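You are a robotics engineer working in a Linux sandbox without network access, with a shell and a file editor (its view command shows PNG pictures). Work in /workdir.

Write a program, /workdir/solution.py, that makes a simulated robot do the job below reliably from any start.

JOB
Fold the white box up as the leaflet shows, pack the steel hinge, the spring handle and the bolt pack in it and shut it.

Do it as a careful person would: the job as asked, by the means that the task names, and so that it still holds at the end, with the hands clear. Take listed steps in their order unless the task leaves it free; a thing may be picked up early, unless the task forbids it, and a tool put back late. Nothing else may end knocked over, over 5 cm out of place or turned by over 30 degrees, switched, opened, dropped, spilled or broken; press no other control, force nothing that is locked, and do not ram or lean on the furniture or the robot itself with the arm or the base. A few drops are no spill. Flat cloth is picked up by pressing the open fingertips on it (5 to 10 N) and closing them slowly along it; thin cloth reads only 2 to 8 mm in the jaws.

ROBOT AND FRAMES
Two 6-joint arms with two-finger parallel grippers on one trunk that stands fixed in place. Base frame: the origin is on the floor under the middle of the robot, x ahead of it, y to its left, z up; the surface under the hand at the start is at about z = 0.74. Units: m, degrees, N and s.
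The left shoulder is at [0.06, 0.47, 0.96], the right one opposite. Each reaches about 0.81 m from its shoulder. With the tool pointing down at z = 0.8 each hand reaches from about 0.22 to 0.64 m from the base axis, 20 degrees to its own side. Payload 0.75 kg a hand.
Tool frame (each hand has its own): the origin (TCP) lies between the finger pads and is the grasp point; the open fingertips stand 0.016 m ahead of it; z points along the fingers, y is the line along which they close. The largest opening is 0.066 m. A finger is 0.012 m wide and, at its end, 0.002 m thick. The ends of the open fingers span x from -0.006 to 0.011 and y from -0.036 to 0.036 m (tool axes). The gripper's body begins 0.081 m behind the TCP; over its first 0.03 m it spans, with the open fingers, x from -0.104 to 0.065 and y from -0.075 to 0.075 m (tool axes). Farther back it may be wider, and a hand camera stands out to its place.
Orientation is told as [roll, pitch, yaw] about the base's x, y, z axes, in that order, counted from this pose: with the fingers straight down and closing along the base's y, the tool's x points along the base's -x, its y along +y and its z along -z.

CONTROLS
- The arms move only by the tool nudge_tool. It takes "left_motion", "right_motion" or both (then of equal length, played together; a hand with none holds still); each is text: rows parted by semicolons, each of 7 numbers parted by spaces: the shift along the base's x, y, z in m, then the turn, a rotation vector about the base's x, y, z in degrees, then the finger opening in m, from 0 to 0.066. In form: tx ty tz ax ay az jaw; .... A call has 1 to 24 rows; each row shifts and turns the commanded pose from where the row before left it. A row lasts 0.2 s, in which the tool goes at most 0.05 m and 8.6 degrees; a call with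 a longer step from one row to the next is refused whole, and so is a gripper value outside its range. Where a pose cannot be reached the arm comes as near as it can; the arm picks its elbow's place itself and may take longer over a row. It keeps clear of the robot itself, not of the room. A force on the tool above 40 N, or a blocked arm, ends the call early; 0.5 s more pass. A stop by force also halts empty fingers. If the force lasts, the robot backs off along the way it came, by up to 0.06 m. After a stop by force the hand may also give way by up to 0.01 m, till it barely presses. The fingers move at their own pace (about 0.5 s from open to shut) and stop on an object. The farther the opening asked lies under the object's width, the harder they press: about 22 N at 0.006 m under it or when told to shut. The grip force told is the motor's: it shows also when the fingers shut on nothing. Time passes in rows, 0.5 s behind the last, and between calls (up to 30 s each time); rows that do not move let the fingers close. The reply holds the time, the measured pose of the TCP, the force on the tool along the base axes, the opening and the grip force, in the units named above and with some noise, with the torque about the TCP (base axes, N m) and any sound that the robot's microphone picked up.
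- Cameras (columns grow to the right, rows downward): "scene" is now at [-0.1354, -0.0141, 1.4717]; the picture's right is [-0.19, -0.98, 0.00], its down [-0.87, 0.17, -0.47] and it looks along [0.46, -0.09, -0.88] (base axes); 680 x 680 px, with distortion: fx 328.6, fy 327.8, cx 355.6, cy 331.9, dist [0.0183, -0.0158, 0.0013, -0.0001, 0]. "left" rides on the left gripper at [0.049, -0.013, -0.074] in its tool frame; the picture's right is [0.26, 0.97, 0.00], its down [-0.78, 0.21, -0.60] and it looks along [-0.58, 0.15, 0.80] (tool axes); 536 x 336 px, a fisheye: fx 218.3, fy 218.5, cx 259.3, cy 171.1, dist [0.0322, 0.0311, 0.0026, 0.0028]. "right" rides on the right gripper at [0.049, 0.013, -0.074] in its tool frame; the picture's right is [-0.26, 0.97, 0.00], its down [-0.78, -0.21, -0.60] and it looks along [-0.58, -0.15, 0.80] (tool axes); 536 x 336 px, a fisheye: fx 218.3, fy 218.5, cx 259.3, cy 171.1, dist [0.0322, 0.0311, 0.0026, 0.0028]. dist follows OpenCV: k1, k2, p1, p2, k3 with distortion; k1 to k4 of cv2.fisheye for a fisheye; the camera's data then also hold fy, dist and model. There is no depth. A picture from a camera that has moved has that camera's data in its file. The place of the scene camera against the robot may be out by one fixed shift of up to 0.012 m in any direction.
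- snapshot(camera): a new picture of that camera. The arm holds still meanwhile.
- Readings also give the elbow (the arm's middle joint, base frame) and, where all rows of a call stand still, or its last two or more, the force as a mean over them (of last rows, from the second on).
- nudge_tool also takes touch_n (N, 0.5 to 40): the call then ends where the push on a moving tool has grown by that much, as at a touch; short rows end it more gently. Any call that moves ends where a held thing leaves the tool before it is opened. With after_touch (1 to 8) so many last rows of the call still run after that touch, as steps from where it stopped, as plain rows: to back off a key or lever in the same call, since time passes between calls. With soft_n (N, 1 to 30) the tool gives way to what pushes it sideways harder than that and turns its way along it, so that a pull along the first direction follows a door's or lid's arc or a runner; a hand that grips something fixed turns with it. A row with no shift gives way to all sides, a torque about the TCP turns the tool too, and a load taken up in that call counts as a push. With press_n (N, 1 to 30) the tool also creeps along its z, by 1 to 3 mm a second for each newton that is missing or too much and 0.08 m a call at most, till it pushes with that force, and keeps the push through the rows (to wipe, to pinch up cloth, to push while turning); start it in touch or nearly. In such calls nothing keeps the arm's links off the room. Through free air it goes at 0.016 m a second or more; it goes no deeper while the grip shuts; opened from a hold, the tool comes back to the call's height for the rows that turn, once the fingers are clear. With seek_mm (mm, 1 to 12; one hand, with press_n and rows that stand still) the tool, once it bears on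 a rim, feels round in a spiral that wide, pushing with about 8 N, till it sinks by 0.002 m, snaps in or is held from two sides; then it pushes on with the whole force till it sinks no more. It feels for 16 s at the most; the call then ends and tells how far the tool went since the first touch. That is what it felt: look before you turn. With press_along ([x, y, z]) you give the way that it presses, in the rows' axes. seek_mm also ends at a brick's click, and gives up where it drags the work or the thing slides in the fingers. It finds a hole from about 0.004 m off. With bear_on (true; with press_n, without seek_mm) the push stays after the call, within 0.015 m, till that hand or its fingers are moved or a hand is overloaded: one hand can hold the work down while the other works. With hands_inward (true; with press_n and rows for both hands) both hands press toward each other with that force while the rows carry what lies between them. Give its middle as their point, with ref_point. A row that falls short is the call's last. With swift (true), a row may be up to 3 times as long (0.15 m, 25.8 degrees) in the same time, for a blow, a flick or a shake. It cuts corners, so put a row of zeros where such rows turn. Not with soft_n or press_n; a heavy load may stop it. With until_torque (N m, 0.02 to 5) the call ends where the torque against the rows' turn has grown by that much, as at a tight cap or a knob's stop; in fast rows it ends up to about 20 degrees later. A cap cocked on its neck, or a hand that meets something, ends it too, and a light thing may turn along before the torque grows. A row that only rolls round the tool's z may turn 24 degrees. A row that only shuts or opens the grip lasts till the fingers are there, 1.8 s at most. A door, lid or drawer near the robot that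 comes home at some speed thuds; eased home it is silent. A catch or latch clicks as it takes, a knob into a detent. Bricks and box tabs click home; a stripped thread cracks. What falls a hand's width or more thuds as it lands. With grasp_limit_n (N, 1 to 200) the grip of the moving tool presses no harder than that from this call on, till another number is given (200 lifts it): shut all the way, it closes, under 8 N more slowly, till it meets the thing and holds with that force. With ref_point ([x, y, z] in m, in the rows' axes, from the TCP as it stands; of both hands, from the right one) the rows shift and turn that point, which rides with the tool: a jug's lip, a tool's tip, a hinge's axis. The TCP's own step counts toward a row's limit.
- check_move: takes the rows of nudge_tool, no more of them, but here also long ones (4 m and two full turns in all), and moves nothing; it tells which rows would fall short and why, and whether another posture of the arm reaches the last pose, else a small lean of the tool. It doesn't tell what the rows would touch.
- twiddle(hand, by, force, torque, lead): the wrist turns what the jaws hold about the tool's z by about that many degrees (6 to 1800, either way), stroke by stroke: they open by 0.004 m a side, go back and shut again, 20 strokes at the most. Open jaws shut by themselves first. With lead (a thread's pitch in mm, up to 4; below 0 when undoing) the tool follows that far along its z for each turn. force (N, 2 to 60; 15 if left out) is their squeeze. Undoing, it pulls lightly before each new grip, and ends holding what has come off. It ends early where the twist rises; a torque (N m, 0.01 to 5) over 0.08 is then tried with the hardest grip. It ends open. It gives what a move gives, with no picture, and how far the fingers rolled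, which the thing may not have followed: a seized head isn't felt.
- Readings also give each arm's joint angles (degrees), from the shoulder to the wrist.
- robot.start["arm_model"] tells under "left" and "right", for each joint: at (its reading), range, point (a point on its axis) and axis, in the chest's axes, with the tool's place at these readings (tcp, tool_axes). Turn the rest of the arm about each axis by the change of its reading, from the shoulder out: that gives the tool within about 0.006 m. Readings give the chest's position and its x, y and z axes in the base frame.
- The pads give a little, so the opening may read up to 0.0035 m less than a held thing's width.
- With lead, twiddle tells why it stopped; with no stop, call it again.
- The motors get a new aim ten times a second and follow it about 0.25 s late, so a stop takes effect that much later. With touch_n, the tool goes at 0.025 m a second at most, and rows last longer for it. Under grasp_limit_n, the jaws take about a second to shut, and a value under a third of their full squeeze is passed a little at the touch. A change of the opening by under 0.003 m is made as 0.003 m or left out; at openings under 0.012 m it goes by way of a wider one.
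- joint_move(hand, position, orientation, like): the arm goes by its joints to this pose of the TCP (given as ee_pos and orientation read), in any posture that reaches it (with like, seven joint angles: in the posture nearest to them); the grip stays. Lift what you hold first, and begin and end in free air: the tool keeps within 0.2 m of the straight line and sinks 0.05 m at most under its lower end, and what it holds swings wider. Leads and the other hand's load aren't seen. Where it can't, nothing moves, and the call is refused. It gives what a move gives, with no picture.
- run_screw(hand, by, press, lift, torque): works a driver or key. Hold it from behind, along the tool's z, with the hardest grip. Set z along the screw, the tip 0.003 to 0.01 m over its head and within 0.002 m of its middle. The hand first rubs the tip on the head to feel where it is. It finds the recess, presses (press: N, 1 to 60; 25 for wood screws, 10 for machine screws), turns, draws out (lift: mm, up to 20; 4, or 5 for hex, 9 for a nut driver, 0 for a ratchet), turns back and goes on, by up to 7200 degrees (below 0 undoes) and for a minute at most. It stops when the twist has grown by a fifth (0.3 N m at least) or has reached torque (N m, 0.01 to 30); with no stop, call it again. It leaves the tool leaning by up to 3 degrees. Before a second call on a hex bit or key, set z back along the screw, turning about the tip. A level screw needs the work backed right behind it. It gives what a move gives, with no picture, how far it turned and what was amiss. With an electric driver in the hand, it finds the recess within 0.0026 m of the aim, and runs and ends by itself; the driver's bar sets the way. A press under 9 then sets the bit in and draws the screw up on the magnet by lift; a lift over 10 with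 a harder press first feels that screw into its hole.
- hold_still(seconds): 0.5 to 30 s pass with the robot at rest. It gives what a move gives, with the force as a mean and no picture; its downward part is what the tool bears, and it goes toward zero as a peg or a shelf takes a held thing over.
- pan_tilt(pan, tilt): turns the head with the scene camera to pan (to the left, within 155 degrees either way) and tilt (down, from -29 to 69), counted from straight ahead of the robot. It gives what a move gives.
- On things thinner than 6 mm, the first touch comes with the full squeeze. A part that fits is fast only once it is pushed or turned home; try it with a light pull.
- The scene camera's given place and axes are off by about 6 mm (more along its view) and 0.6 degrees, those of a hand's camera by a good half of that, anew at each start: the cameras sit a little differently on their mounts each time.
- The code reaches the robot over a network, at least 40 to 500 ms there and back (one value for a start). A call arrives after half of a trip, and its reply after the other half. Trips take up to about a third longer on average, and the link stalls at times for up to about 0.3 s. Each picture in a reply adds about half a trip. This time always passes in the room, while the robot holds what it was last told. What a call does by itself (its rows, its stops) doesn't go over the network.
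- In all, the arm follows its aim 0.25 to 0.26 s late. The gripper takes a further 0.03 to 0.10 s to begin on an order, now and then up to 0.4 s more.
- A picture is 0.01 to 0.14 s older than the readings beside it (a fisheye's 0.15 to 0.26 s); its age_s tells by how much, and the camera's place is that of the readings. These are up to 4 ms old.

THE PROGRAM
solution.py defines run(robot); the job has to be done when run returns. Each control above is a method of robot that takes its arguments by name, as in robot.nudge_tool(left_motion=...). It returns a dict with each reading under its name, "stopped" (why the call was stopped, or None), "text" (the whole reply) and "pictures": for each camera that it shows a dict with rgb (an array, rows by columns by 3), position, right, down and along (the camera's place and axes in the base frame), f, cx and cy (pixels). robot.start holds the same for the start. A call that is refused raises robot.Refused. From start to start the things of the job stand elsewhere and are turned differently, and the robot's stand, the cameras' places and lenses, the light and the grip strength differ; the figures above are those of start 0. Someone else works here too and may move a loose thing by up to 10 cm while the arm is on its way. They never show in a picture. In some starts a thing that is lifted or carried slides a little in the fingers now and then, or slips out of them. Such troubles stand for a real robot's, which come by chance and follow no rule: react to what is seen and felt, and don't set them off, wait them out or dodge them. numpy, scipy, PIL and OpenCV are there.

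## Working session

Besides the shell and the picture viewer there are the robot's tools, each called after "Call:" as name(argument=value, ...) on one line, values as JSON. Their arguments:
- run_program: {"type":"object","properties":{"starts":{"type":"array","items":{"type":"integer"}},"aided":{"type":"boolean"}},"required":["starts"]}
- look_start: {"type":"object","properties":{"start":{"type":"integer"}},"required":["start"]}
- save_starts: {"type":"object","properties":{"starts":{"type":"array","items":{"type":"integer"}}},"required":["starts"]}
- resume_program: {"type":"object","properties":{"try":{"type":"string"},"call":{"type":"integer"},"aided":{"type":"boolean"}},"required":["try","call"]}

Start 0 reads:
clock: 0.0
left_ee_pos: [0.4007, 0.1119, 0.9675]
left_orientation: [0.7, 0.7, -0.3]
left_contact_force: [0.2, 0.5, 0.4]
left_moment: [-0.02, -0.01, -0.02]
left_opening: 0.066
left_grasp_force: 0.0
left_joint angles: [46.4, 29.4, 0.0, 65.4, 0.0, 86.3, 46.1]
left_elbow: [0.1971, 0.3261, 1.192]
right_ee_pos: [0.4398, -0.327, 1.0157]
right_orientation: [-0.2, 0.8, 0.2]
right_contact_force: [0.8, -0.6, 1.1]
right_moment: [-0.01, 0.02, -0.01]
right_opening: 0.066
right_grasp_force: 0.0
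right_joint angles: [20.6, 9.9, 0.0, 85.8, 0.1, 85.1, 20.3]
right_elbow: [0.163, -0.431, 1.2448]
chest position: [0.0001, -0.0001, 0.9601]
chest axes: [[1.0, 0.0, 0.0], [0.0, 1.0, 0.0], [0.0, 0.0, 1.0]]
head pan, tilt: [-11.1, 61.8]
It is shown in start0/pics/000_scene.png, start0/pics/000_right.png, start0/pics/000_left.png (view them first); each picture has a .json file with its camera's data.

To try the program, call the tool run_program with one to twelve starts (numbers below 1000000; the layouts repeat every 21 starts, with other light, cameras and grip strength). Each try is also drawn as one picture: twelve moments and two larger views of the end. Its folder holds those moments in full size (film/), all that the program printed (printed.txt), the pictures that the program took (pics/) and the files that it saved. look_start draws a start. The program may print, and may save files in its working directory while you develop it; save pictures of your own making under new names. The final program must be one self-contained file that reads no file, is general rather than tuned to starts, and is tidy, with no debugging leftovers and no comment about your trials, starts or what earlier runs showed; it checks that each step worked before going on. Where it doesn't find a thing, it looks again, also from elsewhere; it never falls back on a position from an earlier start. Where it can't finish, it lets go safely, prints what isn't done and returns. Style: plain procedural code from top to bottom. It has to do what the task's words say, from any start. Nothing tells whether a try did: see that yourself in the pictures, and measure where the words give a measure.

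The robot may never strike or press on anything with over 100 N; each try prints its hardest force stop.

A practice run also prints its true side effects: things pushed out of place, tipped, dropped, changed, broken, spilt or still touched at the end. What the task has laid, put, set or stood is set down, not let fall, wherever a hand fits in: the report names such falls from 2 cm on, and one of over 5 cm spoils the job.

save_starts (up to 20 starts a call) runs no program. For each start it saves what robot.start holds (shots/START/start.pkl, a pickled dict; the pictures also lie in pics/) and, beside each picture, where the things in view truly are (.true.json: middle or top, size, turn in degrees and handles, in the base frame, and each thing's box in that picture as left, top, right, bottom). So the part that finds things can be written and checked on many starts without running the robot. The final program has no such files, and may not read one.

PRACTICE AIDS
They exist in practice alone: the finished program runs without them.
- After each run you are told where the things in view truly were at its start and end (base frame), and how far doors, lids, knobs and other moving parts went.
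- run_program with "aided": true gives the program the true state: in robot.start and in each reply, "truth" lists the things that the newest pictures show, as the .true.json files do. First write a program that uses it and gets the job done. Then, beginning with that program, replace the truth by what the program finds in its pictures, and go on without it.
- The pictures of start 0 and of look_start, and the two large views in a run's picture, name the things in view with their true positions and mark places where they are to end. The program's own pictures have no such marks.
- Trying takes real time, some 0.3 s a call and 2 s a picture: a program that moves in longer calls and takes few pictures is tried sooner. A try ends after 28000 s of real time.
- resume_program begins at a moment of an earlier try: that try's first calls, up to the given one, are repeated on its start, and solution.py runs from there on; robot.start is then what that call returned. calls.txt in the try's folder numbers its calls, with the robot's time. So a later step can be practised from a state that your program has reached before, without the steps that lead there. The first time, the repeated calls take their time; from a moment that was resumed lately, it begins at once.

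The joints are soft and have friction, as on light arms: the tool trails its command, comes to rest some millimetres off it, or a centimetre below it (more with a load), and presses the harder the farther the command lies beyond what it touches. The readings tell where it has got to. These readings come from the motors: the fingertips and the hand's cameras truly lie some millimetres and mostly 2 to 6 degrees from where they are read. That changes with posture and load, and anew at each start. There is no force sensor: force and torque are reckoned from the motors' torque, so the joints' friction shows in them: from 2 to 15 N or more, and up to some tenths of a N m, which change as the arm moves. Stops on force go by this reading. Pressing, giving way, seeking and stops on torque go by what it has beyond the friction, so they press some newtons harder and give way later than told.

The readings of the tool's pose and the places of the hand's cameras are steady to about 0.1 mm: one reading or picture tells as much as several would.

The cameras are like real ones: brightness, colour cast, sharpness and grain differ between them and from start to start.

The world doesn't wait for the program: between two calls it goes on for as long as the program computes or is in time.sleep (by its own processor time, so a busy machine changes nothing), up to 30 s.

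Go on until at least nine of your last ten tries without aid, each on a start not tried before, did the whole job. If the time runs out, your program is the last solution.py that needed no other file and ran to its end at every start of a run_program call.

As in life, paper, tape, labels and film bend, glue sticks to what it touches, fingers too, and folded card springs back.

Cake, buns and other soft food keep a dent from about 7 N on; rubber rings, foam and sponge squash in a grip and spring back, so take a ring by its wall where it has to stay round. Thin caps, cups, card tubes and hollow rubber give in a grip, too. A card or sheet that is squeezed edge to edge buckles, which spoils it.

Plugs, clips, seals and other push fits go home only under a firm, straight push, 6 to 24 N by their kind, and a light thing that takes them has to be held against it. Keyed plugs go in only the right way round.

```bash
cd /workdir; ls -laR . | head -50; cat start0/pics/*.json; nproc; free -g; python3 -c "import cv2, scipy, numpy; print(cv2.__version__, scipy.__version__, numpy.__version__)"; pip list 2>/dev/null
```

```text
.:
total 16
drwxr-xr-x  4 agent agent 4096 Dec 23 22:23 .
drwxr-xr-x 22 root  root  4096 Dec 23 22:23 ..
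drwxr-xr-x  2 agent agent 4096 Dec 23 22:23 pics
drwxr-xr-x  3 agent agent 4096 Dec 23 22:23 start0

./pics:
total 8
drwxr-xr-x 2 agent agent 4096 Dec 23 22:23 .
drwxr-xr-x 4 agent agent 4096 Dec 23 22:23 ..

./start0:
total 12
drwxr-xr-x 3 agent agent 4096 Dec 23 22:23 .
drwxr-xr-x 4 agent agent 4096 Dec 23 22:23 ..
drwxr-xr-x 2 agent agent 4096 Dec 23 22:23 pics

./start0/pics:
total 1164
drwxr-xr-x 2 agent agent   4096 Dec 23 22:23 .
drwxr-xr-x 3 agent agent   4096 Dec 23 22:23 ..
-rw-r--r-- 1 agent agent    273 Jan  1  1970 000_left.json
-rw-r--r-- 1 agent agent 241524 Jan  1  1970 000_left.png
-rw-r--r-- 1 agent agent    276 Jan  1  1970 000_right.json
-rw-r--r-- 1 agent agent 296896 Jan  1  1970 000_right.png
-rw-r--r-- 1 agent agent    276 Jan  1  1970 000_scene.json
-rw-r--r-- 1 agent agent 629845 Jan  1  1970 000_scene.png
{"position": [0.3539, 0.0979, 1.0416], "right": [-0.2509, 0.9678, 0.0159], "down": [0.7844, 0.1937, 0.5893], "along": [0.5673, 0.1604, -0.8078], "f": 218.3, "cx": 259.3, "cy": 171.1, "fy": 218.5, "dist": [0.0322, 0.0311, 0.0026, 0.0028], "model": "fisheye", "age_s": 0.212}{"position": [0.3932, -0.3138, 1.0907], "right": [0.2536, 0.9673, -0.0067], "down": [0.7847, -0.2017, 0.5861], "along": [0.5656, -0.1539, -0.8101], "f": 218.3, "cx": 259.3, "cy": 171.1, "fy": 218.5, "dist": [0.0322, 0.0311, 0.0026, 0.0028], "model": "fisheye", "age_s": 0.222}{"position": [-0.1354, -0.0141, 1.4717], "right": [-0.1929, -0.9812, 0.0], "down": [-0.8651, 0.17, -0.472], "along": [0.4631, -0.091, -0.8816], "f": 328.6, "cx": 355.6, "cy": 331.9, "fy": 327.8, "dist": [0.0183, -0.0158, 0.0013, -0.0001, 0], "model": "radial", "age_s": 0.025}2
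               total        used        free      shared  buff/cache   available
Mem:               3           0           3           0           0           3
Swap:              0           0           0
4.12.0 1.16.1 2.3.5
```

View /workdir/start0/pics/000_scene.png

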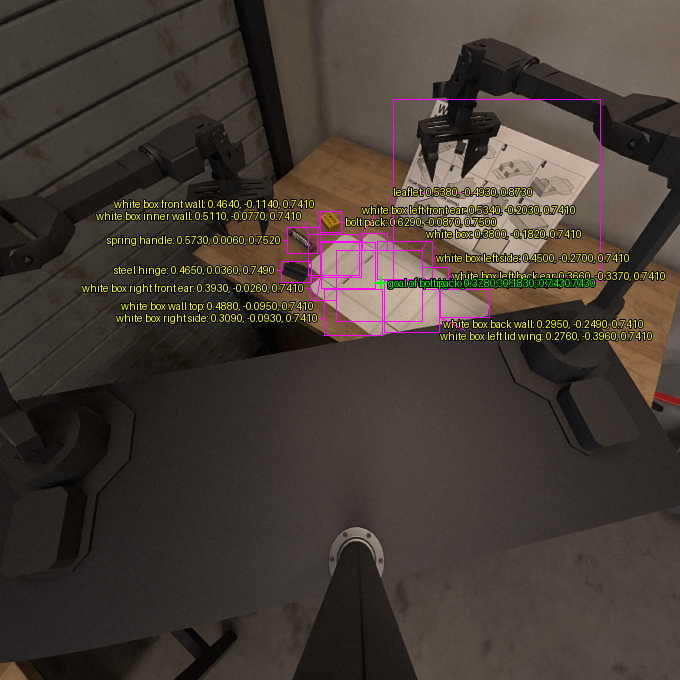

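View /workdir/start0/pics/000_right.png

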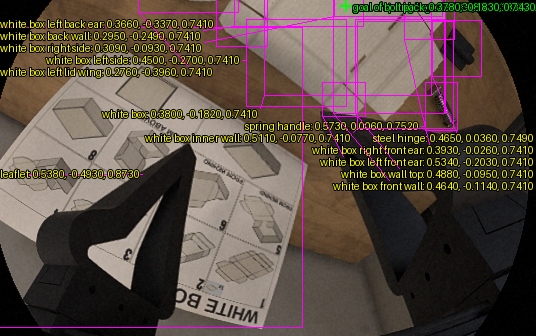

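View /workdir/start0/pics/000_left.png

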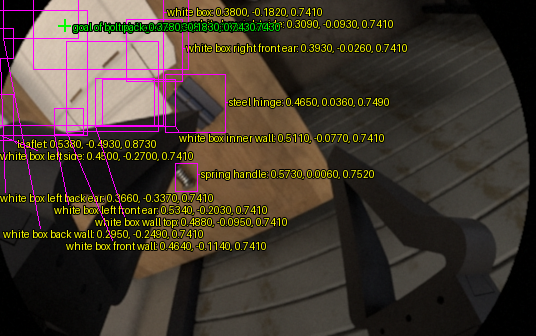

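Call:
save_starts(starts=[0,1,2,3,4,5,6,7,8,9,10,11,12,13,14,15,16,17,18,19])

```text
shots/0: start.pkl, pics/000_scene.true.json, pics/000_right.true.json, pics/000_left.true.json
shots/1: start.pkl, pics/000_scene.true.json, pics/000_right.true.json, pics/000_left.true.json
shots/2: start.pkl, pics/000_scene.true.json, pics/000_right.true.json, pics/000_left.true.json
shots/3: start.pkl, pics/000_scene.true.json, pics/000_right.true.json, pics/000_left.true.json
shots/4: start.pkl, pics/000_scene.true.json, pics/000_right.true.json, pics/000_left.true.json
shots/5: start.pkl, pics/000_scene.true.json, pics/000_right.true.json, pics/000_left.true.json
shots/6: start.pkl, pics/000_scene.true.json, pics/000_right.true.json, pics/000_left.true.json
shots/7: start.pkl, pics/000_scene.true.json, pics/000_right.true.json, pics/000_left.true.json
shots/8: start.pkl, pics/000_scene.true.json, pics/000_right.true.json, pics/000_left.true.json
shots/9: start.pkl, pics/000_scene.true.json, pics/000_right.true.json, pics/000_left.true.json
shots/10: start.pkl, pics/000_scene.true.json, pics/000_right.true.json, pics/000_left.true.json
shots/11: start.pkl, pics/000_scene.true.json, pics/000_right.true.json, pics/000_left.true.json
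shots/12: start.pkl, pics/000_scene.true.json, pics/000_right.true.json, pics/000_left.true.json
shots/13: start.pkl, pics/000_scene.true.json, pics/000_right.true.json, pics/000_left.true.json
shots/14: start.pkl, pics/000_scene.true.json, pics/000_right.true.json, pics/000_left.true.json
shots/15: start.pkl, pics/000_scene.true.json, pics/000_right.true.json, pics/000_left.true.json
shots/16: start.pkl, pics/000_scene.true.json, pics/000_right.true.json, pics/000_left.true.json
shots/17: start.pkl, pics/000_scene.true.json, pics/000_right.true.json, pics/000_left.true.json
shots/18: start.pkl, pics/000_scene.true.json, pics/000_right.true.json, pics/000_left.true.json
shots/19: start.pkl, pics/000_scene.true.json, pics/000_right.true.json, pics/000_left.true.json
```

```bash
cd /workdir; ls -R shots | head -30; ls pics | head
```

```text
shots:
0
1
10
11
12
13
14
15
16
17
18
19
2
3
4
5
6
7
8
9

shots/0:
pics
start.pkl

shots/0/pics:
000_left.json
000_left.png
000_left.true.json
```

```bash
cd /workdir; cat shots/0/pics/000_scene.true.json; python3 -c "
import pickle
d=pickle.load(open('shots/0/start.pkl','rb'))
for k,v in d.items():
    if k!='pictures': print(k,':',v)
"
```

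```text
{"time_s": 0.0, "things": [{"name": "white box", "centre": [0.38, -0.182, 0.741], "size": [0.173, 0.163, 0.003], "yaw": 129.0, "tilt": 0, "foot_top_z": [0.74, 0.743], "box": [336, 250, 422, 321]}, {"name": "steel hinge", "centre": [0.465, 0.036, 0.749], "size": [0.07, 0.05, 0.018], "yaw": -128.0, "tilt": 0, "foot_top_z": [0.74, 0.758], "box": [281, 261, 311, 282]}, {"name": "white box inside", "top": [0.378, -0.183, 0.743], "size": [0.146, 0.126], "yaw": 129.0}, {"name": "spring handle", "centre": [0.573, 0.006, 0.752], "size": [0.1, 0.024, 0.024], "yaw": -145.0, "tilt": 0, "foot_top_z": [0.74, 0.764], "box": [287, 227, 317, 253]}, {"name": "bolt pack", "centre": [0.629, -0.087, 0.75], "size": [0.055, 0.04, 0.02], "yaw": -159.0, "tilt": 0, "foot_top_z": [0.74, 0.76], "box": [320, 211, 341, 232]}, {"name": "white box right front ear", "centre": [0.393, -0.026, 0.741], "handles": [[0.414, -0.015, 0.741]], "moves": "turns", "axis": [0.62, -0.78, 0.0], "pivot": [0.37, -0.044, 0.741], "now": -0.0, "shut_open": [90.0, 0.0], "box": [310, 277, 336, 300]}, {"name": "leaflet", "centre": [0.538, -0.493, 0.873], "size": [0.42, 0.193, 0.265], "yaw": -141.0, "tilt": 0, "foot_top_z": [0.74, 1.005], "box": [393, 99, 600, 281]}, {"name": "white box left side", "centre": [0.45, -0.27, 0.741], "moves": "turns", "axis": [-0.78, -0.62, 0.0], "pivot": [0.434, -0.249, 0.741], "now": -0.0, "shut_open": [90.0, 0.0], "box": [377, 241, 432, 279]}, {"name": "white box left back ear", "centre": [0.366, -0.337, 0.741], "handles": [[0.342, -0.343, 0.741]], "moves": "turns", "axis": [-0.62, 0.78, 0.0], "pivot": [0.39, -0.319, 0.741], "now": 0.0, "shut_open": [90.0, 0.0], "box": [422, 267, 448, 289]}, {"name": "white box inner wall", "centre": [0.511, -0.077, 0.741], "handles": [[0.525, -0.066,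 0.741]], "moves": "turns", "axis": [0.62, -0.78, 0.0], "pivot": [0.49, -0.093, 0.741], "now": -0.0, "shut_open": [90.0, 0.0], "box": [308, 234, 359, 275]}, {"name": "white box left front ear", "centre": [0.534, -0.203, 0.741], "handles": [[0.545, -0.18, 0.741]], "moves": "turns", "axis": [0.62, -0.78, 0.0], "pivot": [0.512, -0.222, 0.741], "now": -0.0, "shut_open": [90.0, 0.0], "box": [362, 233, 387, 250]}, {"name": "white box wall top", "centre": [0.488, -0.095, 0.741], "moves": "turns", "axis": [0.62, -0.78, 0.0], "pivot": [0.485, -0.098, 0.741], "now": -0.0, "shut_open": [90.0, 0.0], "box": [320, 241, 361, 277]}, {"name": "white box back wall", "centre": [0.295, -0.249, 0.741], "moves": "turns", "axis": [-0.62, 0.78, 0.0], "pivot": [0.316, -0.233, 0.741], "now": -0.0, "shut_open": [90.0, 0.0], "box": [384, 280, 439, 332]}, {"name": "white box right side", "centre": [0.309, -0.093, 0.741], "moves": "turns", "axis": [0.78, 0.62, 0.0], "pivot": [0.326, -0.114, 0.741], "now": -0.0, "shut_open": [90.0, 0.0], "box": [324, 289, 382, 335]}, {"name": "white box left lid wing", "centre": [0.276, -0.396, 0.741], "handles": [[0.277, -0.416, 0.741]], "moves": "turns", "axis": [-0.78, -0.62, 0.0], "pivot": [0.266, -0.378, 0.741], "now": 0.0, "shut_open": [90.0, 0.0], "box": [440, 289, 489, 317]}, {"name": "white box front wall", "centre": [0.464, -0.114, 0.741], "moves": "turns", "axis": [0.62, -0.78, 0.0], "pivot": [0.443, -0.131, 0.741], "now": -0.0, "shut_open": [90.0, 0.0], "box": [321, 242, 375, 288]}]}stopped : None
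text : clock: 0.0
left_ee_pos: [0.4007, 0.1119, 0.9675]
left_orientation: [0.7, 0.7, -0.3]
left_contact_force: [0.2, 0.5, 0.4]
left_moment: [-0.02, -0.01, -0.02]
left_opening: 0.066
left_grasp_force: 0.0
left_joint angles: [46.4, 29.4, 0.0, 65.4, 0.0, 86.3, 46.1]
left_elbow: [0.1971, 0.3261, 1.192]
right_ee_pos: [0.4398, -0.327, 1.0157]
right_orientation: [-0.2, 0.8, 0.2]
right_contact_force: [0.8, -0.6, 1.1]
right_moment: [-0.01, 0.02, -0.01]
right_opening: 0.066
right_grasp_force: 0.0
right_joint angles: [20.6, 9.9, 0.0, 85.8, 0.1, 85.1, 20.3]
right_elbow: [0.163, -0.431, 1.2448]
chest position: [0.0001, -0.0001, 0.9601]
chest axes: [[1.0, 0.0, 0.0], [0.0, 1.0, 0.0], [0.0, 0.0, 1.0]]
head pan, tilt: [-11.1, 61.8]
clock : 0.0
left_ee_pos : [0.4007, 0.1119, 0.9675]
left_orientation : [0.7, 0.7, -0.3]
left_contact_force : [0.2, 0.5, 0.4]
left_moment : [-0.02, -0.01, -0.02]
left_opening : 0.066
left_grasp_force : 0.0
left_joint angles : [46.4, 29.4, 0.0, 65.4, 0.0, 86.3, 46.1]
left_elbow : [0.1971, 0.3261, 1.192]
right_ee_pos : [0.4398, -0.327, 1.0157]
right_orientation : [-0.2, 0.8, 0.2]
right_contact_force : [0.8, -0.6, 1.1]
right_moment : [-0.01, 0.02, -0.01]
right_opening : 0.066
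right_grasp_force : 0.0
right_joint angles : [20.6, 9.9, 0.0, 85.8, 0.1, 85.1, 20.3]
right_elbow : [0.163, -0.431, 1.2448]
chest position : [0.0001, -0.0001, 0.9601]
chest axes : [[1.0, 0.0, 0.0], [0.0, 1.0, 0.0], [0.0, 0.0, 1.0]]
head pan, tilt : [-11.1, 61.8]
arm_model : {'left': {'at': [46.41, 29.37, 0.0, 65.4, 0.03, 86.28, 46.1], 'range': [[-175.0, 175.0], [-104.0, 70.0], [0.0, 0.0], [2.0, 178.0], [-175.0, 175.0], [-105.0, 126.0], [-175.0, 175.0]], 'point': [[0.06, 0.47, -0.048], [0.06, 0.47, 0.0], [0.06, 0.47, 0.0], [0.1972, 0.3258, 0.2322], [0.3346, 0.1815, 0.2156], [0.4034, 0.1093, 0.2072], [0.402, 0.1106, 0.1025]], 'axis': [[0.0, 0.0, -1.0], [0.7243, 0.6895, 0.0], [0.0, 0.0, 0.0], [0.7243, 0.6895, 0.0], [-0.6871, 0.7218, 0.0833], [0.7243, 0.6895, -0.0005], [0.013, -0.013, 0.9998]], 'slides': [False, False, False, False, False, False, False], 'tcp': [0.4008, 0.1119, 0.0075], 'tool_axes': [[-0.9999, 0.0045, 0.0123], [0.0047, 0.9999, 0.0129], [-0.0122, 0.013, -0.9998]]}, 'right': {'at': [20.58, 9.92, 0.0, 85.78, 0.1, 85.14, 20.35], 'range': [[-175.0, 175.0], [-104.0, 70.0], [0.0, 0.0], [2.0, 178.0], [-175.0, 175.0], [-105.0, 126.0], [-175.0, 175.0]], 'point': [[0.06, -0.47, -0.0481], [0.06, -0.47, 0.0], [0.06, -0.47, 0.0], [0.1633, -0.4312, 0.2853], [0.3496, -0.3613, 0.2654], [0.4428, -0.3263, 0.2555], [0.4413, -0.3266, 0.1507]], 'axis': [[0.0, 0.0, 1.0], [-0.3515, 0.9362, 0.0], [0.0, 0.0, 0.0], [-0.3515, 0.9362, 0.0], [0.9316, 0.3498, -0.0993], [-0.3514, 0.9362, 0.0018], [-0.0143, -0.0034, -0.9999]], 'slides': [False, False, False, False, False, False, False], 'tcp': [0.44, -0.327, 0.0558], 'tool_axes': [[-0.9999, -0.0031, 0.0135], [-0.0031, 1.0, -0.0034], [-0.0135, -0.0034, -0.9999]]}}
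```

View /workdir/shots/0/pics/000_scene.png

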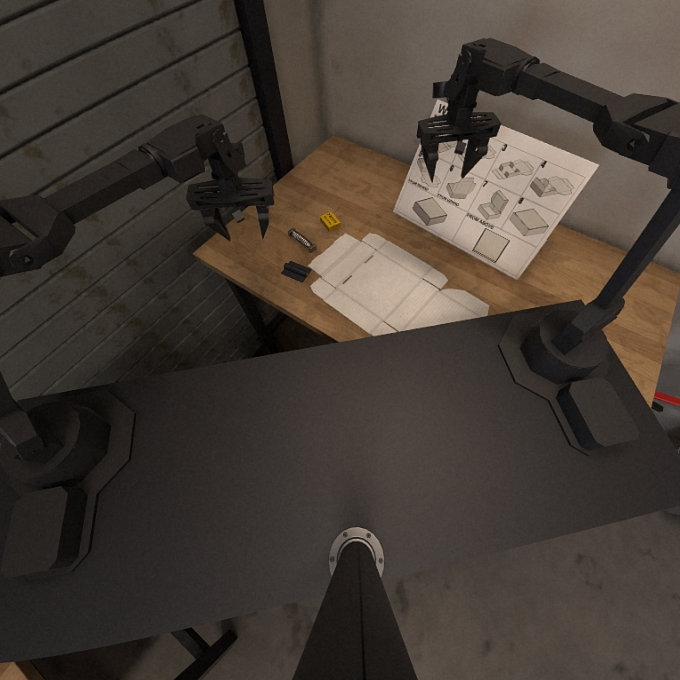

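```bash
cd /workdir; mkdir -p dev; python3 -c "
import cv2, numpy as np
for g in range(2):
    ims=[]
    for s in range(g*10,g*10+10):
        im=cv2.imread(f'shots/{s}/pics/000_scene.png')[60:400,140:640].copy()
        cv2.putText(im,str(s),(5,25),0,1,(0,255,255),2)
        ims.append(im)
    ims+= [np.zeros_like(ims[0])]*2
    cv2.imwrite(f'dev/m{g}.png',np.vstack([np.hstack(ims[i*3:i*3+3]) for i in range(4)]))
"
python3 -c "
import json,pickle
for s in range(20):
    T={}
    for c in ['scene','left','right']:
        for t in json.load(open(f'/workdir/shots/{s}/pics/000_{c}.true.json'))['things']: T[t['name']]=t
    d=pickle.load(open(f'/workdir/shots/{s}/start.pkl','rb'))
    print(s,len(T),[ (n,T[n]['centre'],T[n]['size'],T[n]['yaw']) for n in T if 'moves' not in T[n] and 'centre' in T[n]], d['head pan, tilt'], d['chest position'], T['white box inside'])
"
```

```text
0 16 [('white box', [0.38, -0.182, 0.741], [0.173, 0.163, 0.003], 129.0), ('steel hinge', [0.465, 0.036, 0.749], [0.07, 0.05, 0.018], -128.0), ('spring handle', [0.573, 0.006, 0.752], [0.1, 0.024, 0.024], -145.0), ('bolt pack', [0.629, -0.087, 0.75], [0.055, 0.04, 0.02], -159.0), ('leaflet', [0.538, -0.493, 0.873], [0.42, 0.193, 0.265], -141.0)] [-11.1, 61.8] [0.0001, -0.0001, 0.9601] {'name': 'white box inside', 'top': [0.378, -0.183, 0.743], 'size': [0.146, 0.126], 'yaw': 129.0}
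1 16 [('white box', [0.393, -0.219, 0.741], [0.173, 0.163, 0.003], 132.0), ('steel hinge', [0.417, 0.062, 0.749], [0.07, 0.05, 0.018], -133.0), ('spring handle', [0.554, -0.001, 0.752], [0.1, 0.024, 0.024], -154.0), ('bolt pack', [0.638, -0.125, 0.75], [0.055, 0.04, 0.02], -98.0)] [-24.8, 60.8] [0.0, 0.0002, 0.96] {'name': 'white box inside', 'top': [0.392, -0.22, 0.743], 'size': [0.146, 0.126], 'yaw': 132.0}
2 16 [('white box', [0.26, -0.173, 0.741], [0.173, 0.163, 0.003], 137.0), ('steel hinge', [0.456, 0.068, 0.749], [0.07, 0.05, 0.018], -119.0), ('spring handle', [0.527, 0.034, 0.752], [0.1, 0.024, 0.024], -145.0), ('bolt pack', [0.521, -0.081, 0.75], [0.055, 0.04, 0.02], -112.0), ('leaflet', [0.511, -0.518, 0.873], [0.42, 0.193, 0.265], -139.0)] [-1.1, 59.3] [0.0001, -0.0001, 0.9599] {'name': 'white box inside', 'top': [0.259, -0.174, 0.743], 'size': [0.146, 0.126], 'yaw': 137.0}
3 16 [('white box', [0.341, -0.291, 0.741], [0.173, 0.163, 0.003], 134.0), ('steel hinge', [0.477, 0.04, 0.749], [0.07, 0.05, 0.018], -159.0), ('spring handle', [0.52, -0.04, 0.752], [0.1, 0.024, 0.024], -131.0), ('bolt pack', [0.642, -0.121, 0.75], [0.055, 0.04, 0.02], -121.0), ('leaflet', [0.585, -0.447, 0.873], [0.42, 0.193, 0.265], -141.0)] [-10.5, 43.8] [0.0001, -0.0, 0.9601] {'name': 'white box inside', 'top': [0.34, -0.292, 0.743], 'size': [0.146, 0.126], 'yaw': 134.0}
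4 16 [('white box', [0.332, -0.27, 0.741], [0.173, 0.163, 0.003], 110.0), ('steel hinge', [0.505, 0.082, 0.749], [0.07, 0.05, 0.018], -147.0), ('spring handle', [0.381, 0.016, 0.752], [0.1, 0.024, 0.024], -164.0), ('bolt pack', [0.503, -0.056, 0.75], [0.055, 0.04, 0.02], -135.0), ('leaflet', [0.481, -0.535, 0.873], [0.42, 0.193, 0.265], -131.0)] [-18.8, 48.7] [0.0, -0.0, 0.96] {'name': 'white box inside', 'top': [0.33, -0.271, 0.743], 'size': [0.146, 0.126], 'yaw': 110.0}
5 16 [('white box', [0.398, -0.147, 0.742], [0.173, 0.163, 0.003], 136.0), ('steel hinge', [0.549, 0.127, 0.749], [0.07, 0.05, 0.018], -122.0), ('spring handle', [0.584, 0.012, 0.752], [0.1, 0.024, 0.024], -151.0), ('bolt pack', [0.63, -0.174, 0.75], [0.055, 0.04, 0.02], -111.0), ('leaflet', [0.504, -0.495, 0.873], [0.42, 0.193, 0.265], -136.0)] [-7.7, 50.5] [-0.0, 0.0, 0.9599] {'name': 'white box inside', 'top': [0.397, -0.148, 0.743], 'size': [0.146, 0.126], 'yaw': 136.0}
6 16 [('white box', [0.354, -0.123, 0.741], [0.173, 0.163, 0.003], 127.0), ('steel hinge', [0.456, 0.101, 0.749], [0.07, 0.05, 0.018], -140.0), ('spring handle', [0.555, 0.053, 0.752], [0.1, 0.024, 0.024], -167.0), ('bolt pack', [0.596, -0.177, 0.75], [0.055, 0.04, 0.02], -115.0)] [-12.5, 63.6] [-0.0, 0.0001, 0.96] {'name': 'white box inside', 'top': [0.352, -0.124, 0.743], 'size': [0.146, 0.126], 'yaw': 127.0}
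7 16 [('white box', [0.355, -0.2, 0.741], [0.173, 0.163, 0.003], 151.0), ('steel hinge', [0.473, 0.044, 0.749], [0.07, 0.05, 0.018], -139.0), ('spring handle', [0.558, 0.019, 0.752], [0.1, 0.024, 0.024], -135.0), ('bolt pack', [0.608, -0.07, 0.75], [0.055, 0.04, 0.02], -155.0)] [-7.8, 50.6] [-0.0, 0.0, 0.9601] {'name': 'white box inside', 'top': [0.354, -0.202, 0.743], 'size': [0.146, 0.126], 'yaw': 151.0}
8 16 [('white box', [0.338, -0.276, 0.741], [0.173, 0.163, 0.003], 103.0), ('steel hinge', [0.517, 0.076, 0.749], [0.07, 0.05, 0.018], -129.0), ('spring handle', [0.555, -0.022, 0.752], [0.1, 0.024, 0.024], -148.0), ('bolt pack', [0.608, -0.114, 0.75], [0.055, 0.04, 0.02], -102.0), ('leaflet', [0.614, -0.398, 0.873], [0.42, 0.193, 0.265], -128.0)] [-10.2, 47.3] [-0.0001, -0.0001, 0.9601] {'name': 'white box inside', 'top': [0.336, -0.276, 0.743], 'size': [0.146, 0.126], 'yaw': 103.0}
9 16 [('white box', [0.313, -0.263, 0.741], [0.173, 0.163, 0.003], 102.0), ('steel hinge', [0.38, 0.017, 0.749], [0.07, 0.05, 0.018], -171.0), ('spring handle', [0.527, 0.024, 0.752], [0.1, 0.024, 0.024], -106.0), ('bolt pack', [0.591, -0.184, 0.75], [0.055, 0.04, 0.02], -148.0), ('leaflet', [0.511, -0.546, 0.873], [0.42, 0.193, 0.265], -132.0)] [-12.4, 56.5] [-0.0001, -0.0002, 0.9599] {'name': 'white box inside', 'top': [0.311, -0.264, 0.743], 'size': [0.146, 0.126], 'yaw': 102.0}
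10 16 [('white box', [0.354, -0.209, 0.741], [0.173, 0.163, 0.003], 145.0), ('steel hinge', [0.363, 0.011, 0.749], [0.07, 0.05, 0.018], -115.0), ('spring handle', [0.484, 0.043, 0.752], [0.1, 0.024, 0.024], -123.0), ('bolt pack', [0.587, -0.056, 0.75], [0.055, 0.04, 0.02], -158.0), ('leaflet', [0.641, -0.421, 0.873], [0.42, 0.193, 0.265], -134.0)] [1.4, 53.1] [-0.0001, -0.0002, 0.96] {'name': 'white box inside', 'top': [0.353, -0.211, 0.743], 'size': [0.146, 0.126], 'yaw': 145.0}
11 16 [('white box', [0.403, -0.241, 0.741], [0.173, 0.163, 0.003], 127.0), ('steel hinge', [0.481, 0.034, 0.749], [0.07, 0.05, 0.018], -133.0), ('spring handle', [0.573, 0.019, 0.752], [0.1, 0.024, 0.024], -152.0), ('bolt pack', [0.631, -0.068, 0.75], [0.055, 0.04, 0.02], -112.0), ('leaflet', [0.609, -0.446, 0.873], [0.42, 0.193, 0.265], -142.0)] [-11.6, 61.7] [-0.0001, 0.0, 0.9598] {'name': 'white box inside', 'top': [0.402, -0.242, 0.743], 'size': [0.146, 0.126], 'yaw': 127.0}
12 16 [('white box', [0.296, -0.248, 0.741], [0.173, 0.163, 0.003], 126.0), ('steel hinge', [0.484, 0.035, 0.749], [0.07, 0.05, 0.018], -138.0), ('spring handle', [0.564, 0.015, 0.752], [0.1, 0.024, 0.024], -126.0), ('bolt pack', [0.594, -0.097, 0.75], [0.055, 0.04, 0.02], -150.0), ('leaflet', [0.553, -0.49, 0.873], [0.42, 0.193, 0.265], -137.0)] [-19.8, 49.0] [-0.0001, 0.0001, 0.96] {'name': 'white box inside', 'top': [0.295, -0.249, 0.743], 'size': [0.146, 0.126], 'yaw': 126.0}
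13 16 [('white box', [0.306, -0.181, 0.741], [0.173, 0.163, 0.003], 146.0), ('steel hinge', [0.471, 0.1, 0.749], [0.07, 0.05, 0.018], -127.0), ('spring handle', [0.54, -0.042, 0.752], [0.1, 0.024, 0.024], -137.0), ('bolt pack', [0.58, -0.179, 0.75], [0.055, 0.04, 0.02], -117.0), ('leaflet', [0.605, -0.413, 0.873], [0.42, 0.193, 0.265], -136.0)] [-14.7, 50.5] [0.0001, 0.0, 0.9599] {'name': 'white box inside', 'top': [0.306, -0.183, 0.743], 'size': [0.146, 0.126], 'yaw': 146.0}
14 16 [('white box', [0.318, -0.22, 0.741], [0.173, 0.163, 0.003], 118.0), ('steel hinge', [0.472, 0.09, 0.749], [0.07, 0.05, 0.018], -160.0), ('spring handle', [0.524, 0.011, 0.752], [0.1, 0.024, 0.024], -154.0), ('bolt pack', [0.596, -0.173, 0.75], [0.055, 0.04, 0.02], -167.0), ('leaflet', [0.525, -0.53, 0.873], [0.42, 0.193, 0.265], -138.0)] [-19.0, 48.3] [-0.0001, -0.0001, 0.96] {'name': 'white box inside', 'top': [0.317, -0.22, 0.743], 'size': [0.146, 0.126], 'yaw': 118.0}
15 16 [('white box', [0.365, -0.189, 0.741], [0.173, 0.163, 0.003], 171.0), ('steel hinge', [0.476, 0.032, 0.749], [0.07, 0.05, 0.018], -109.0), ('spring handle', [0.551, -0.003, 0.752], [0.1, 0.024, 0.024], -130.0), ('bolt pack', [0.621, -0.157, 0.75], [0.055, 0.04, 0.02], -126.0), ('leaflet', [0.511, -0.545, 0.873], [0.42, 0.193, 0.265], -130.0)] [-17.5, 58.6] [0.0, -0.0, 0.96] {'name': 'white box inside', 'top': [0.365, -0.191, 0.743], 'size': [0.146, 0.126], 'yaw': 171.0}
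16 16 [('white box', [0.364, -0.175, 0.741], [0.173, 0.163, 0.003], 151.0), ('steel hinge', [0.519, 0.118, 0.749], [0.07, 0.05, 0.018], -107.0), ('spring handle', [0.594, 0.061, 0.752], [0.1, 0.024, 0.024], -119.0), ('bolt pack', [0.602, -0.201, 0.75], [0.055, 0.04, 0.02], -149.0)] [-5.2, 58.2] [-0.0, -0.0, 0.9598] {'name': 'white box inside', 'top': [0.363, -0.177, 0.743], 'size': [0.146, 0.126], 'yaw': 151.0}
17 16 [('white box', [0.395, -0.26, 0.741], [0.173, 0.163, 0.003], 108.0), ('steel hinge', [0.455, 0.042, 0.749], [0.07, 0.05, 0.018], -127.0), ('spring handle', [0.555, 0.004, 0.752], [0.1, 0.024, 0.024], -116.0), ('bolt pack', [0.621, -0.114, 0.75], [0.055, 0.04, 0.02], -130.0), ('leaflet', [0.597, -0.469, 0.873], [0.42, 0.193, 0.265], -141.0)] [-19.5, 48.8] [-0.0, 0.0, 0.9601] {'name': 'white box inside', 'top': [0.393, -0.26, 0.743], 'size': [0.146, 0.126], 'yaw': 108.0}
18 16 [('white box', [0.362, -0.149, 0.741], [0.173, 0.163, 0.003], 135.0), ('steel hinge', [0.443, 0.084, 0.749], [0.07, 0.05, 0.018], -148.0), ('spring handle', [0.587, 0.113, 0.752], [0.1, 0.024, 0.024], -171.0), ('bolt pack', [0.646, -0.122, 0.75], [0.055, 0.04, 0.02], -166.0)] [-14.7, 53.3] [0.0, -0.0001, 0.9601] {'name': 'white box inside', 'top': [0.361, -0.15, 0.743], 'size': [0.146, 0.126], 'yaw': 135.0}
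19 16 [('white box', [0.409, -0.227, 0.741], [0.173, 0.163, 0.003], 124.0), ('steel hinge', [0.4, 0.058, 0.749], [0.07, 0.05, 0.018], -146.0), ('spring handle', [0.502, -0.016, 0.752], [0.1, 0.024, 0.024], -120.0), ('bolt pack', [0.586, -0.038, 0.75], [0.055, 0.04, 0.02], -92.0)] [-9.5, 61.7] [-0.0, 0.0002, 0.96] {'name': 'white box inside', 'top': [0.407, -0.228, 0.743], 'size': [0.146, 0.126], 'yaw': 124.0}
```

View /workdir/dev/m0.png

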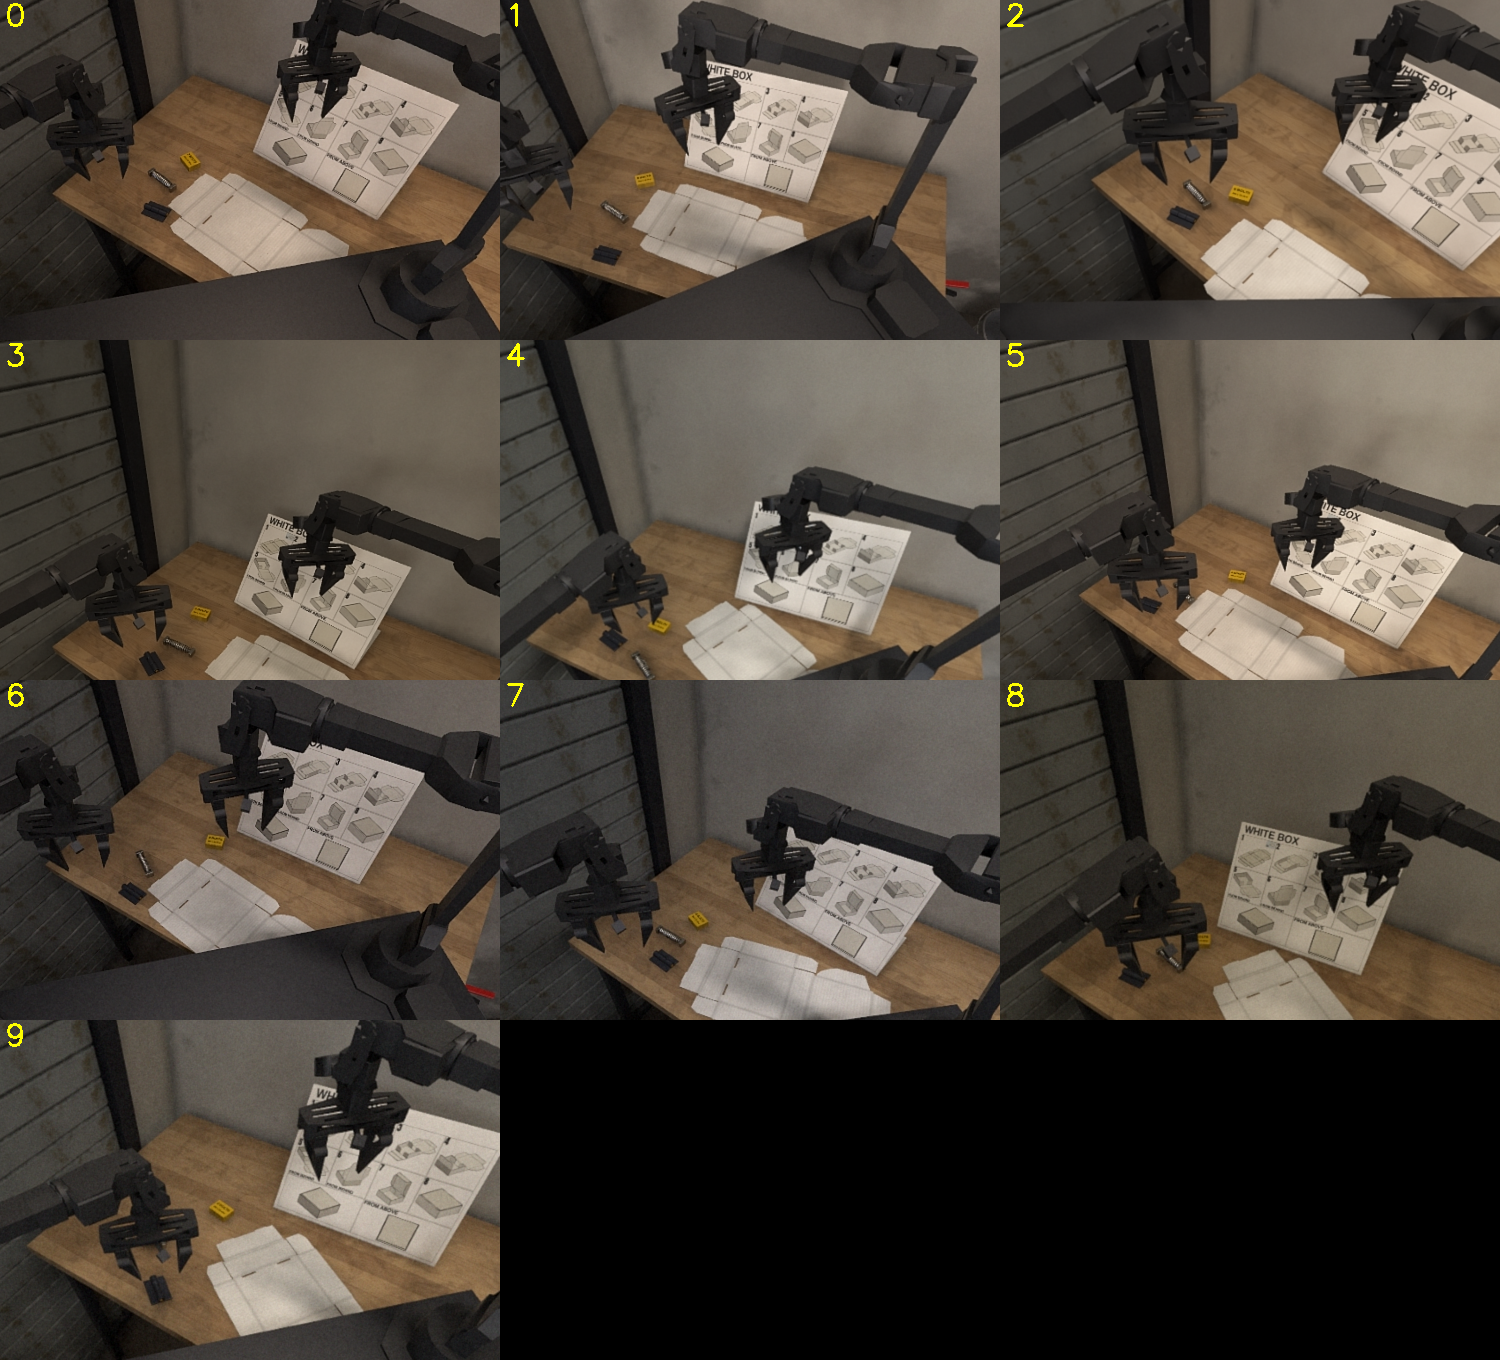

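View /workdir/dev/m1.png

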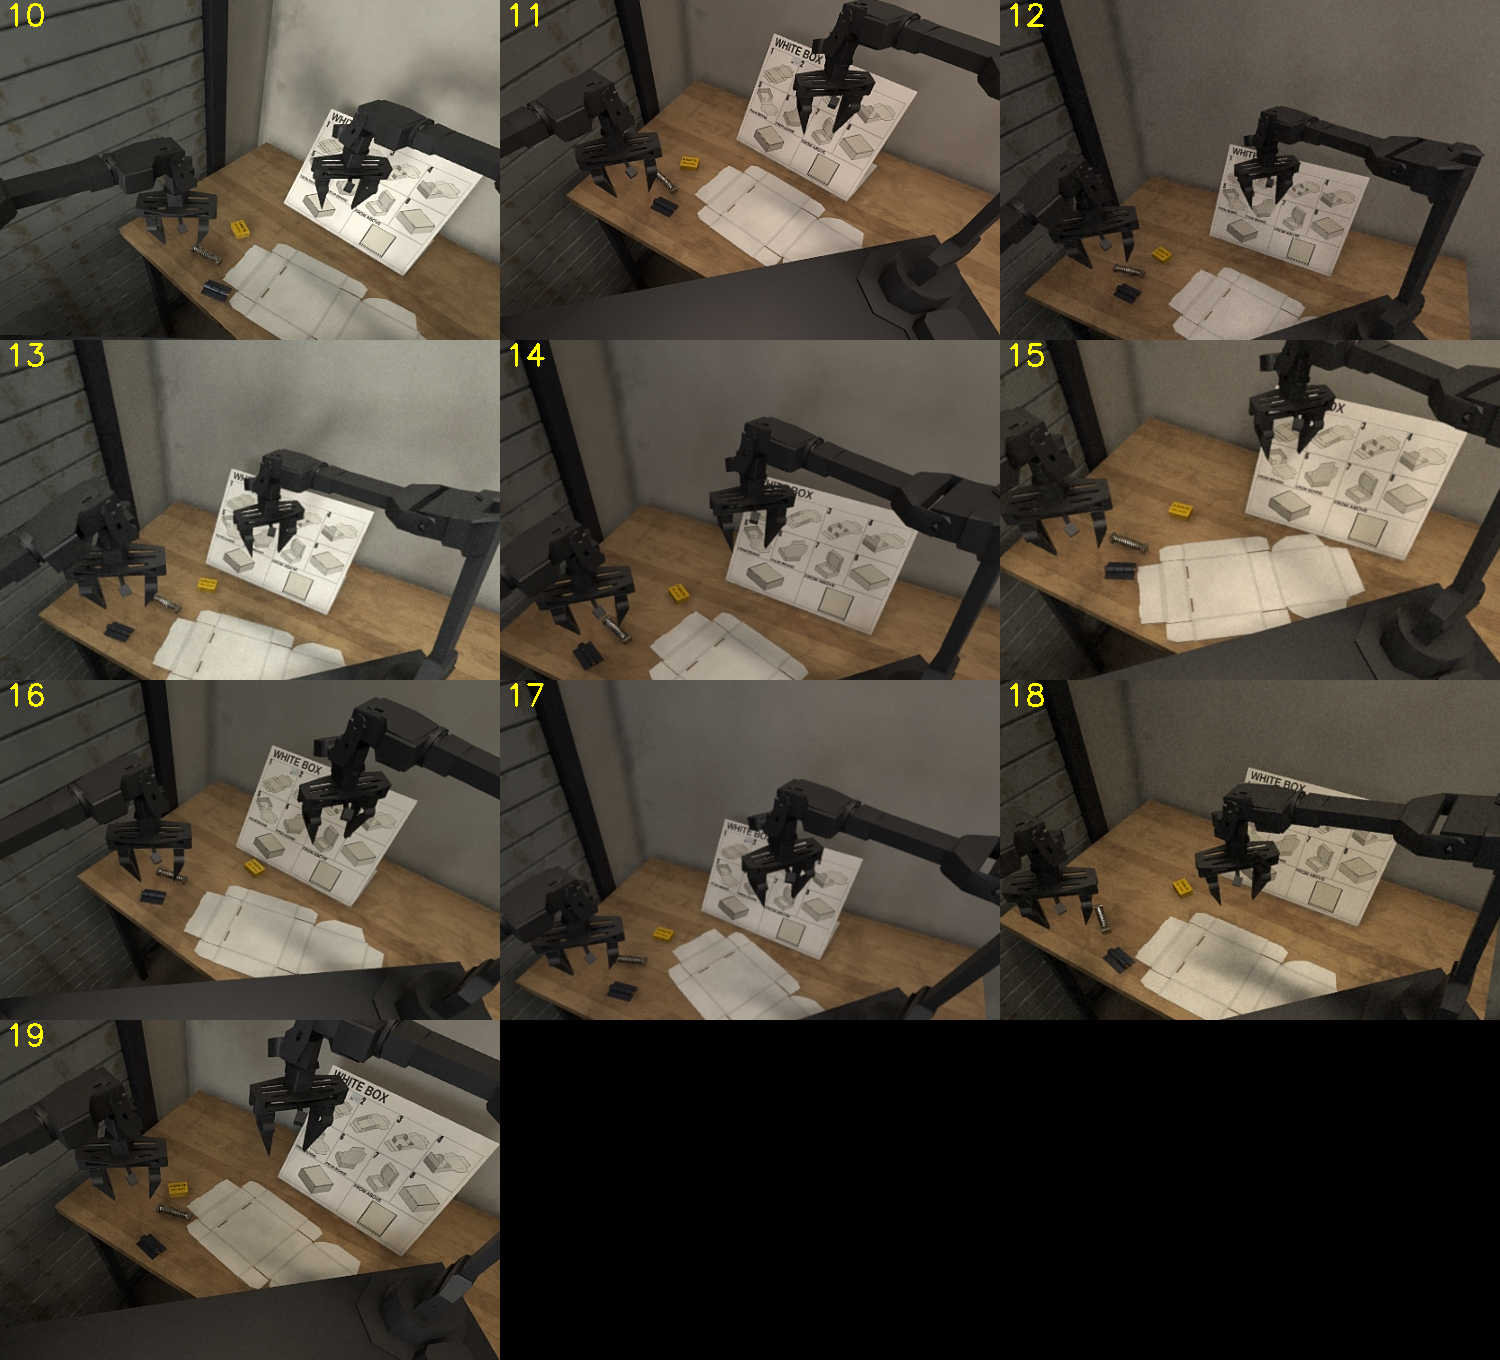

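```bash
cd /workdir; cat > dev/lib0.py <<'EOF'
import numpy as np, cv2, pickle, json
from scipy.spatial.transform import Rotation as Rot
R0 = np.diag([-1.0, 1.0, -1.0])
def rpy(r, p, y):
    return Rot.from_euler('xyz', [r, p, y], degrees=True).as_matrix() @ R0
def pose(rep, h):
    return np.array(rep[h + '_ee_pos'], float), rpy(*rep[h + '_orientation'])
def rows_to(p0, R_0, p1, R_1, jaw, step=0.04, astep=8.0):
    rv = Rot.from_matrix(R_1 @ R_0.T).as_rotvec(degrees=True)
    n = int(max(1, np.ceil(np.linalg.norm(p1 - p0) / step), np.ceil(np.linalg.norm(rv) / astep)))
    return [list((p1 - p0) / n) + list(rv / n) + [jaw]] * n
def txt(rows):
    return '; '.join(' '.join('%.5f' % v for v in r) for r in rows)
EOF
cat > solution.py <<'EOF'
import numpy as np, cv2, pickle, json
from scipy.spatial.transform import Rotation as Rot
R0 = np.diag([-1.0, 1.0, -1.0])
def rpy(r, p, y):
    return Rot.from_euler('xyz', [r, p, y], degrees=True).as_matrix() @ R0
def pose(rep, h):
    return np.array(rep[h + '_ee_pos'], float), rpy(*rep[h + '_orientation'])
def rows_to(p0, R_0, p1, R_1, jaw, step=0.04, astep=8.0):
    rv = Rot.from_matrix(R_1 @ R_0.T).as_rotvec(degrees=True)
    n = int(max(1, np.ceil(np.linalg.norm(p1 - p0) / step), np.ceil(np.linalg.norm(rv) / astep)))
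    return [list((p1 - p0) / n) + list(rv / n) + [jaw]] * n
def txt(rows):
    return '; '.join(' '.join('%.5f' % v for v in r) for r in rows)
def run(robot):
    cmd = {h: pose(robot.start, h) for h in ('left', 'right')}
    print(robot.start.get('truth'))
    def go(h, p, R, jaw=0.066):
        p = np.array(p, float)
        rows = rows_to(*cmd[h], p, R, jaw)
        for i in range(0, len(rows), 24):
            r = robot.nudge_tool(**{h + '_motion': txt(rows[i:i + 24])})
        cmd[h] = (p, R)
        print('GO', h, p, r['text'], list(r['pictures']))
        return r
    def rz(a): return Rot.from_euler('z', a, degrees=True).as_matrix()
    go('right', [0.44, -0.36, 0.93], rz(-45) @ rpy(0, -25, 0))
    r = robot.snapshot(camera='right'); print(r['text'], r.keys())
    go('right', [0.57, -0.40, 0.94], rz(-45) @ rpy(0, -15, 0))
    robot.snapshot(camera='right')
    go('right', [0.45, -0.49, 0.94], rz(-45) @ rpy(0, -15, 0))
    robot.snapshot(camera='right')
    go('right', [0.38, -0.30, 0.95], rpy(0, 30, 0))
    robot.snapshot(camera='right')
    go('right', [0.33, -0.35, 0.90], rz(40)@rpy(0, 45, 0))
    robot.snapshot(camera='right')
    go('right', [0.33, -0.60, 1.08], rpy(0, 0, 0))
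    robot.snapshot(camera='scene')
    go('left', [0.40, -0.1, 0.92], rz(-60)@rpy(0, 20, 0))
    robot.snapshot(camera='left')
    r = robot.snapshot(camera='scene')
    print(r.get('truth'))
EOF
```

```text
(no output)
```

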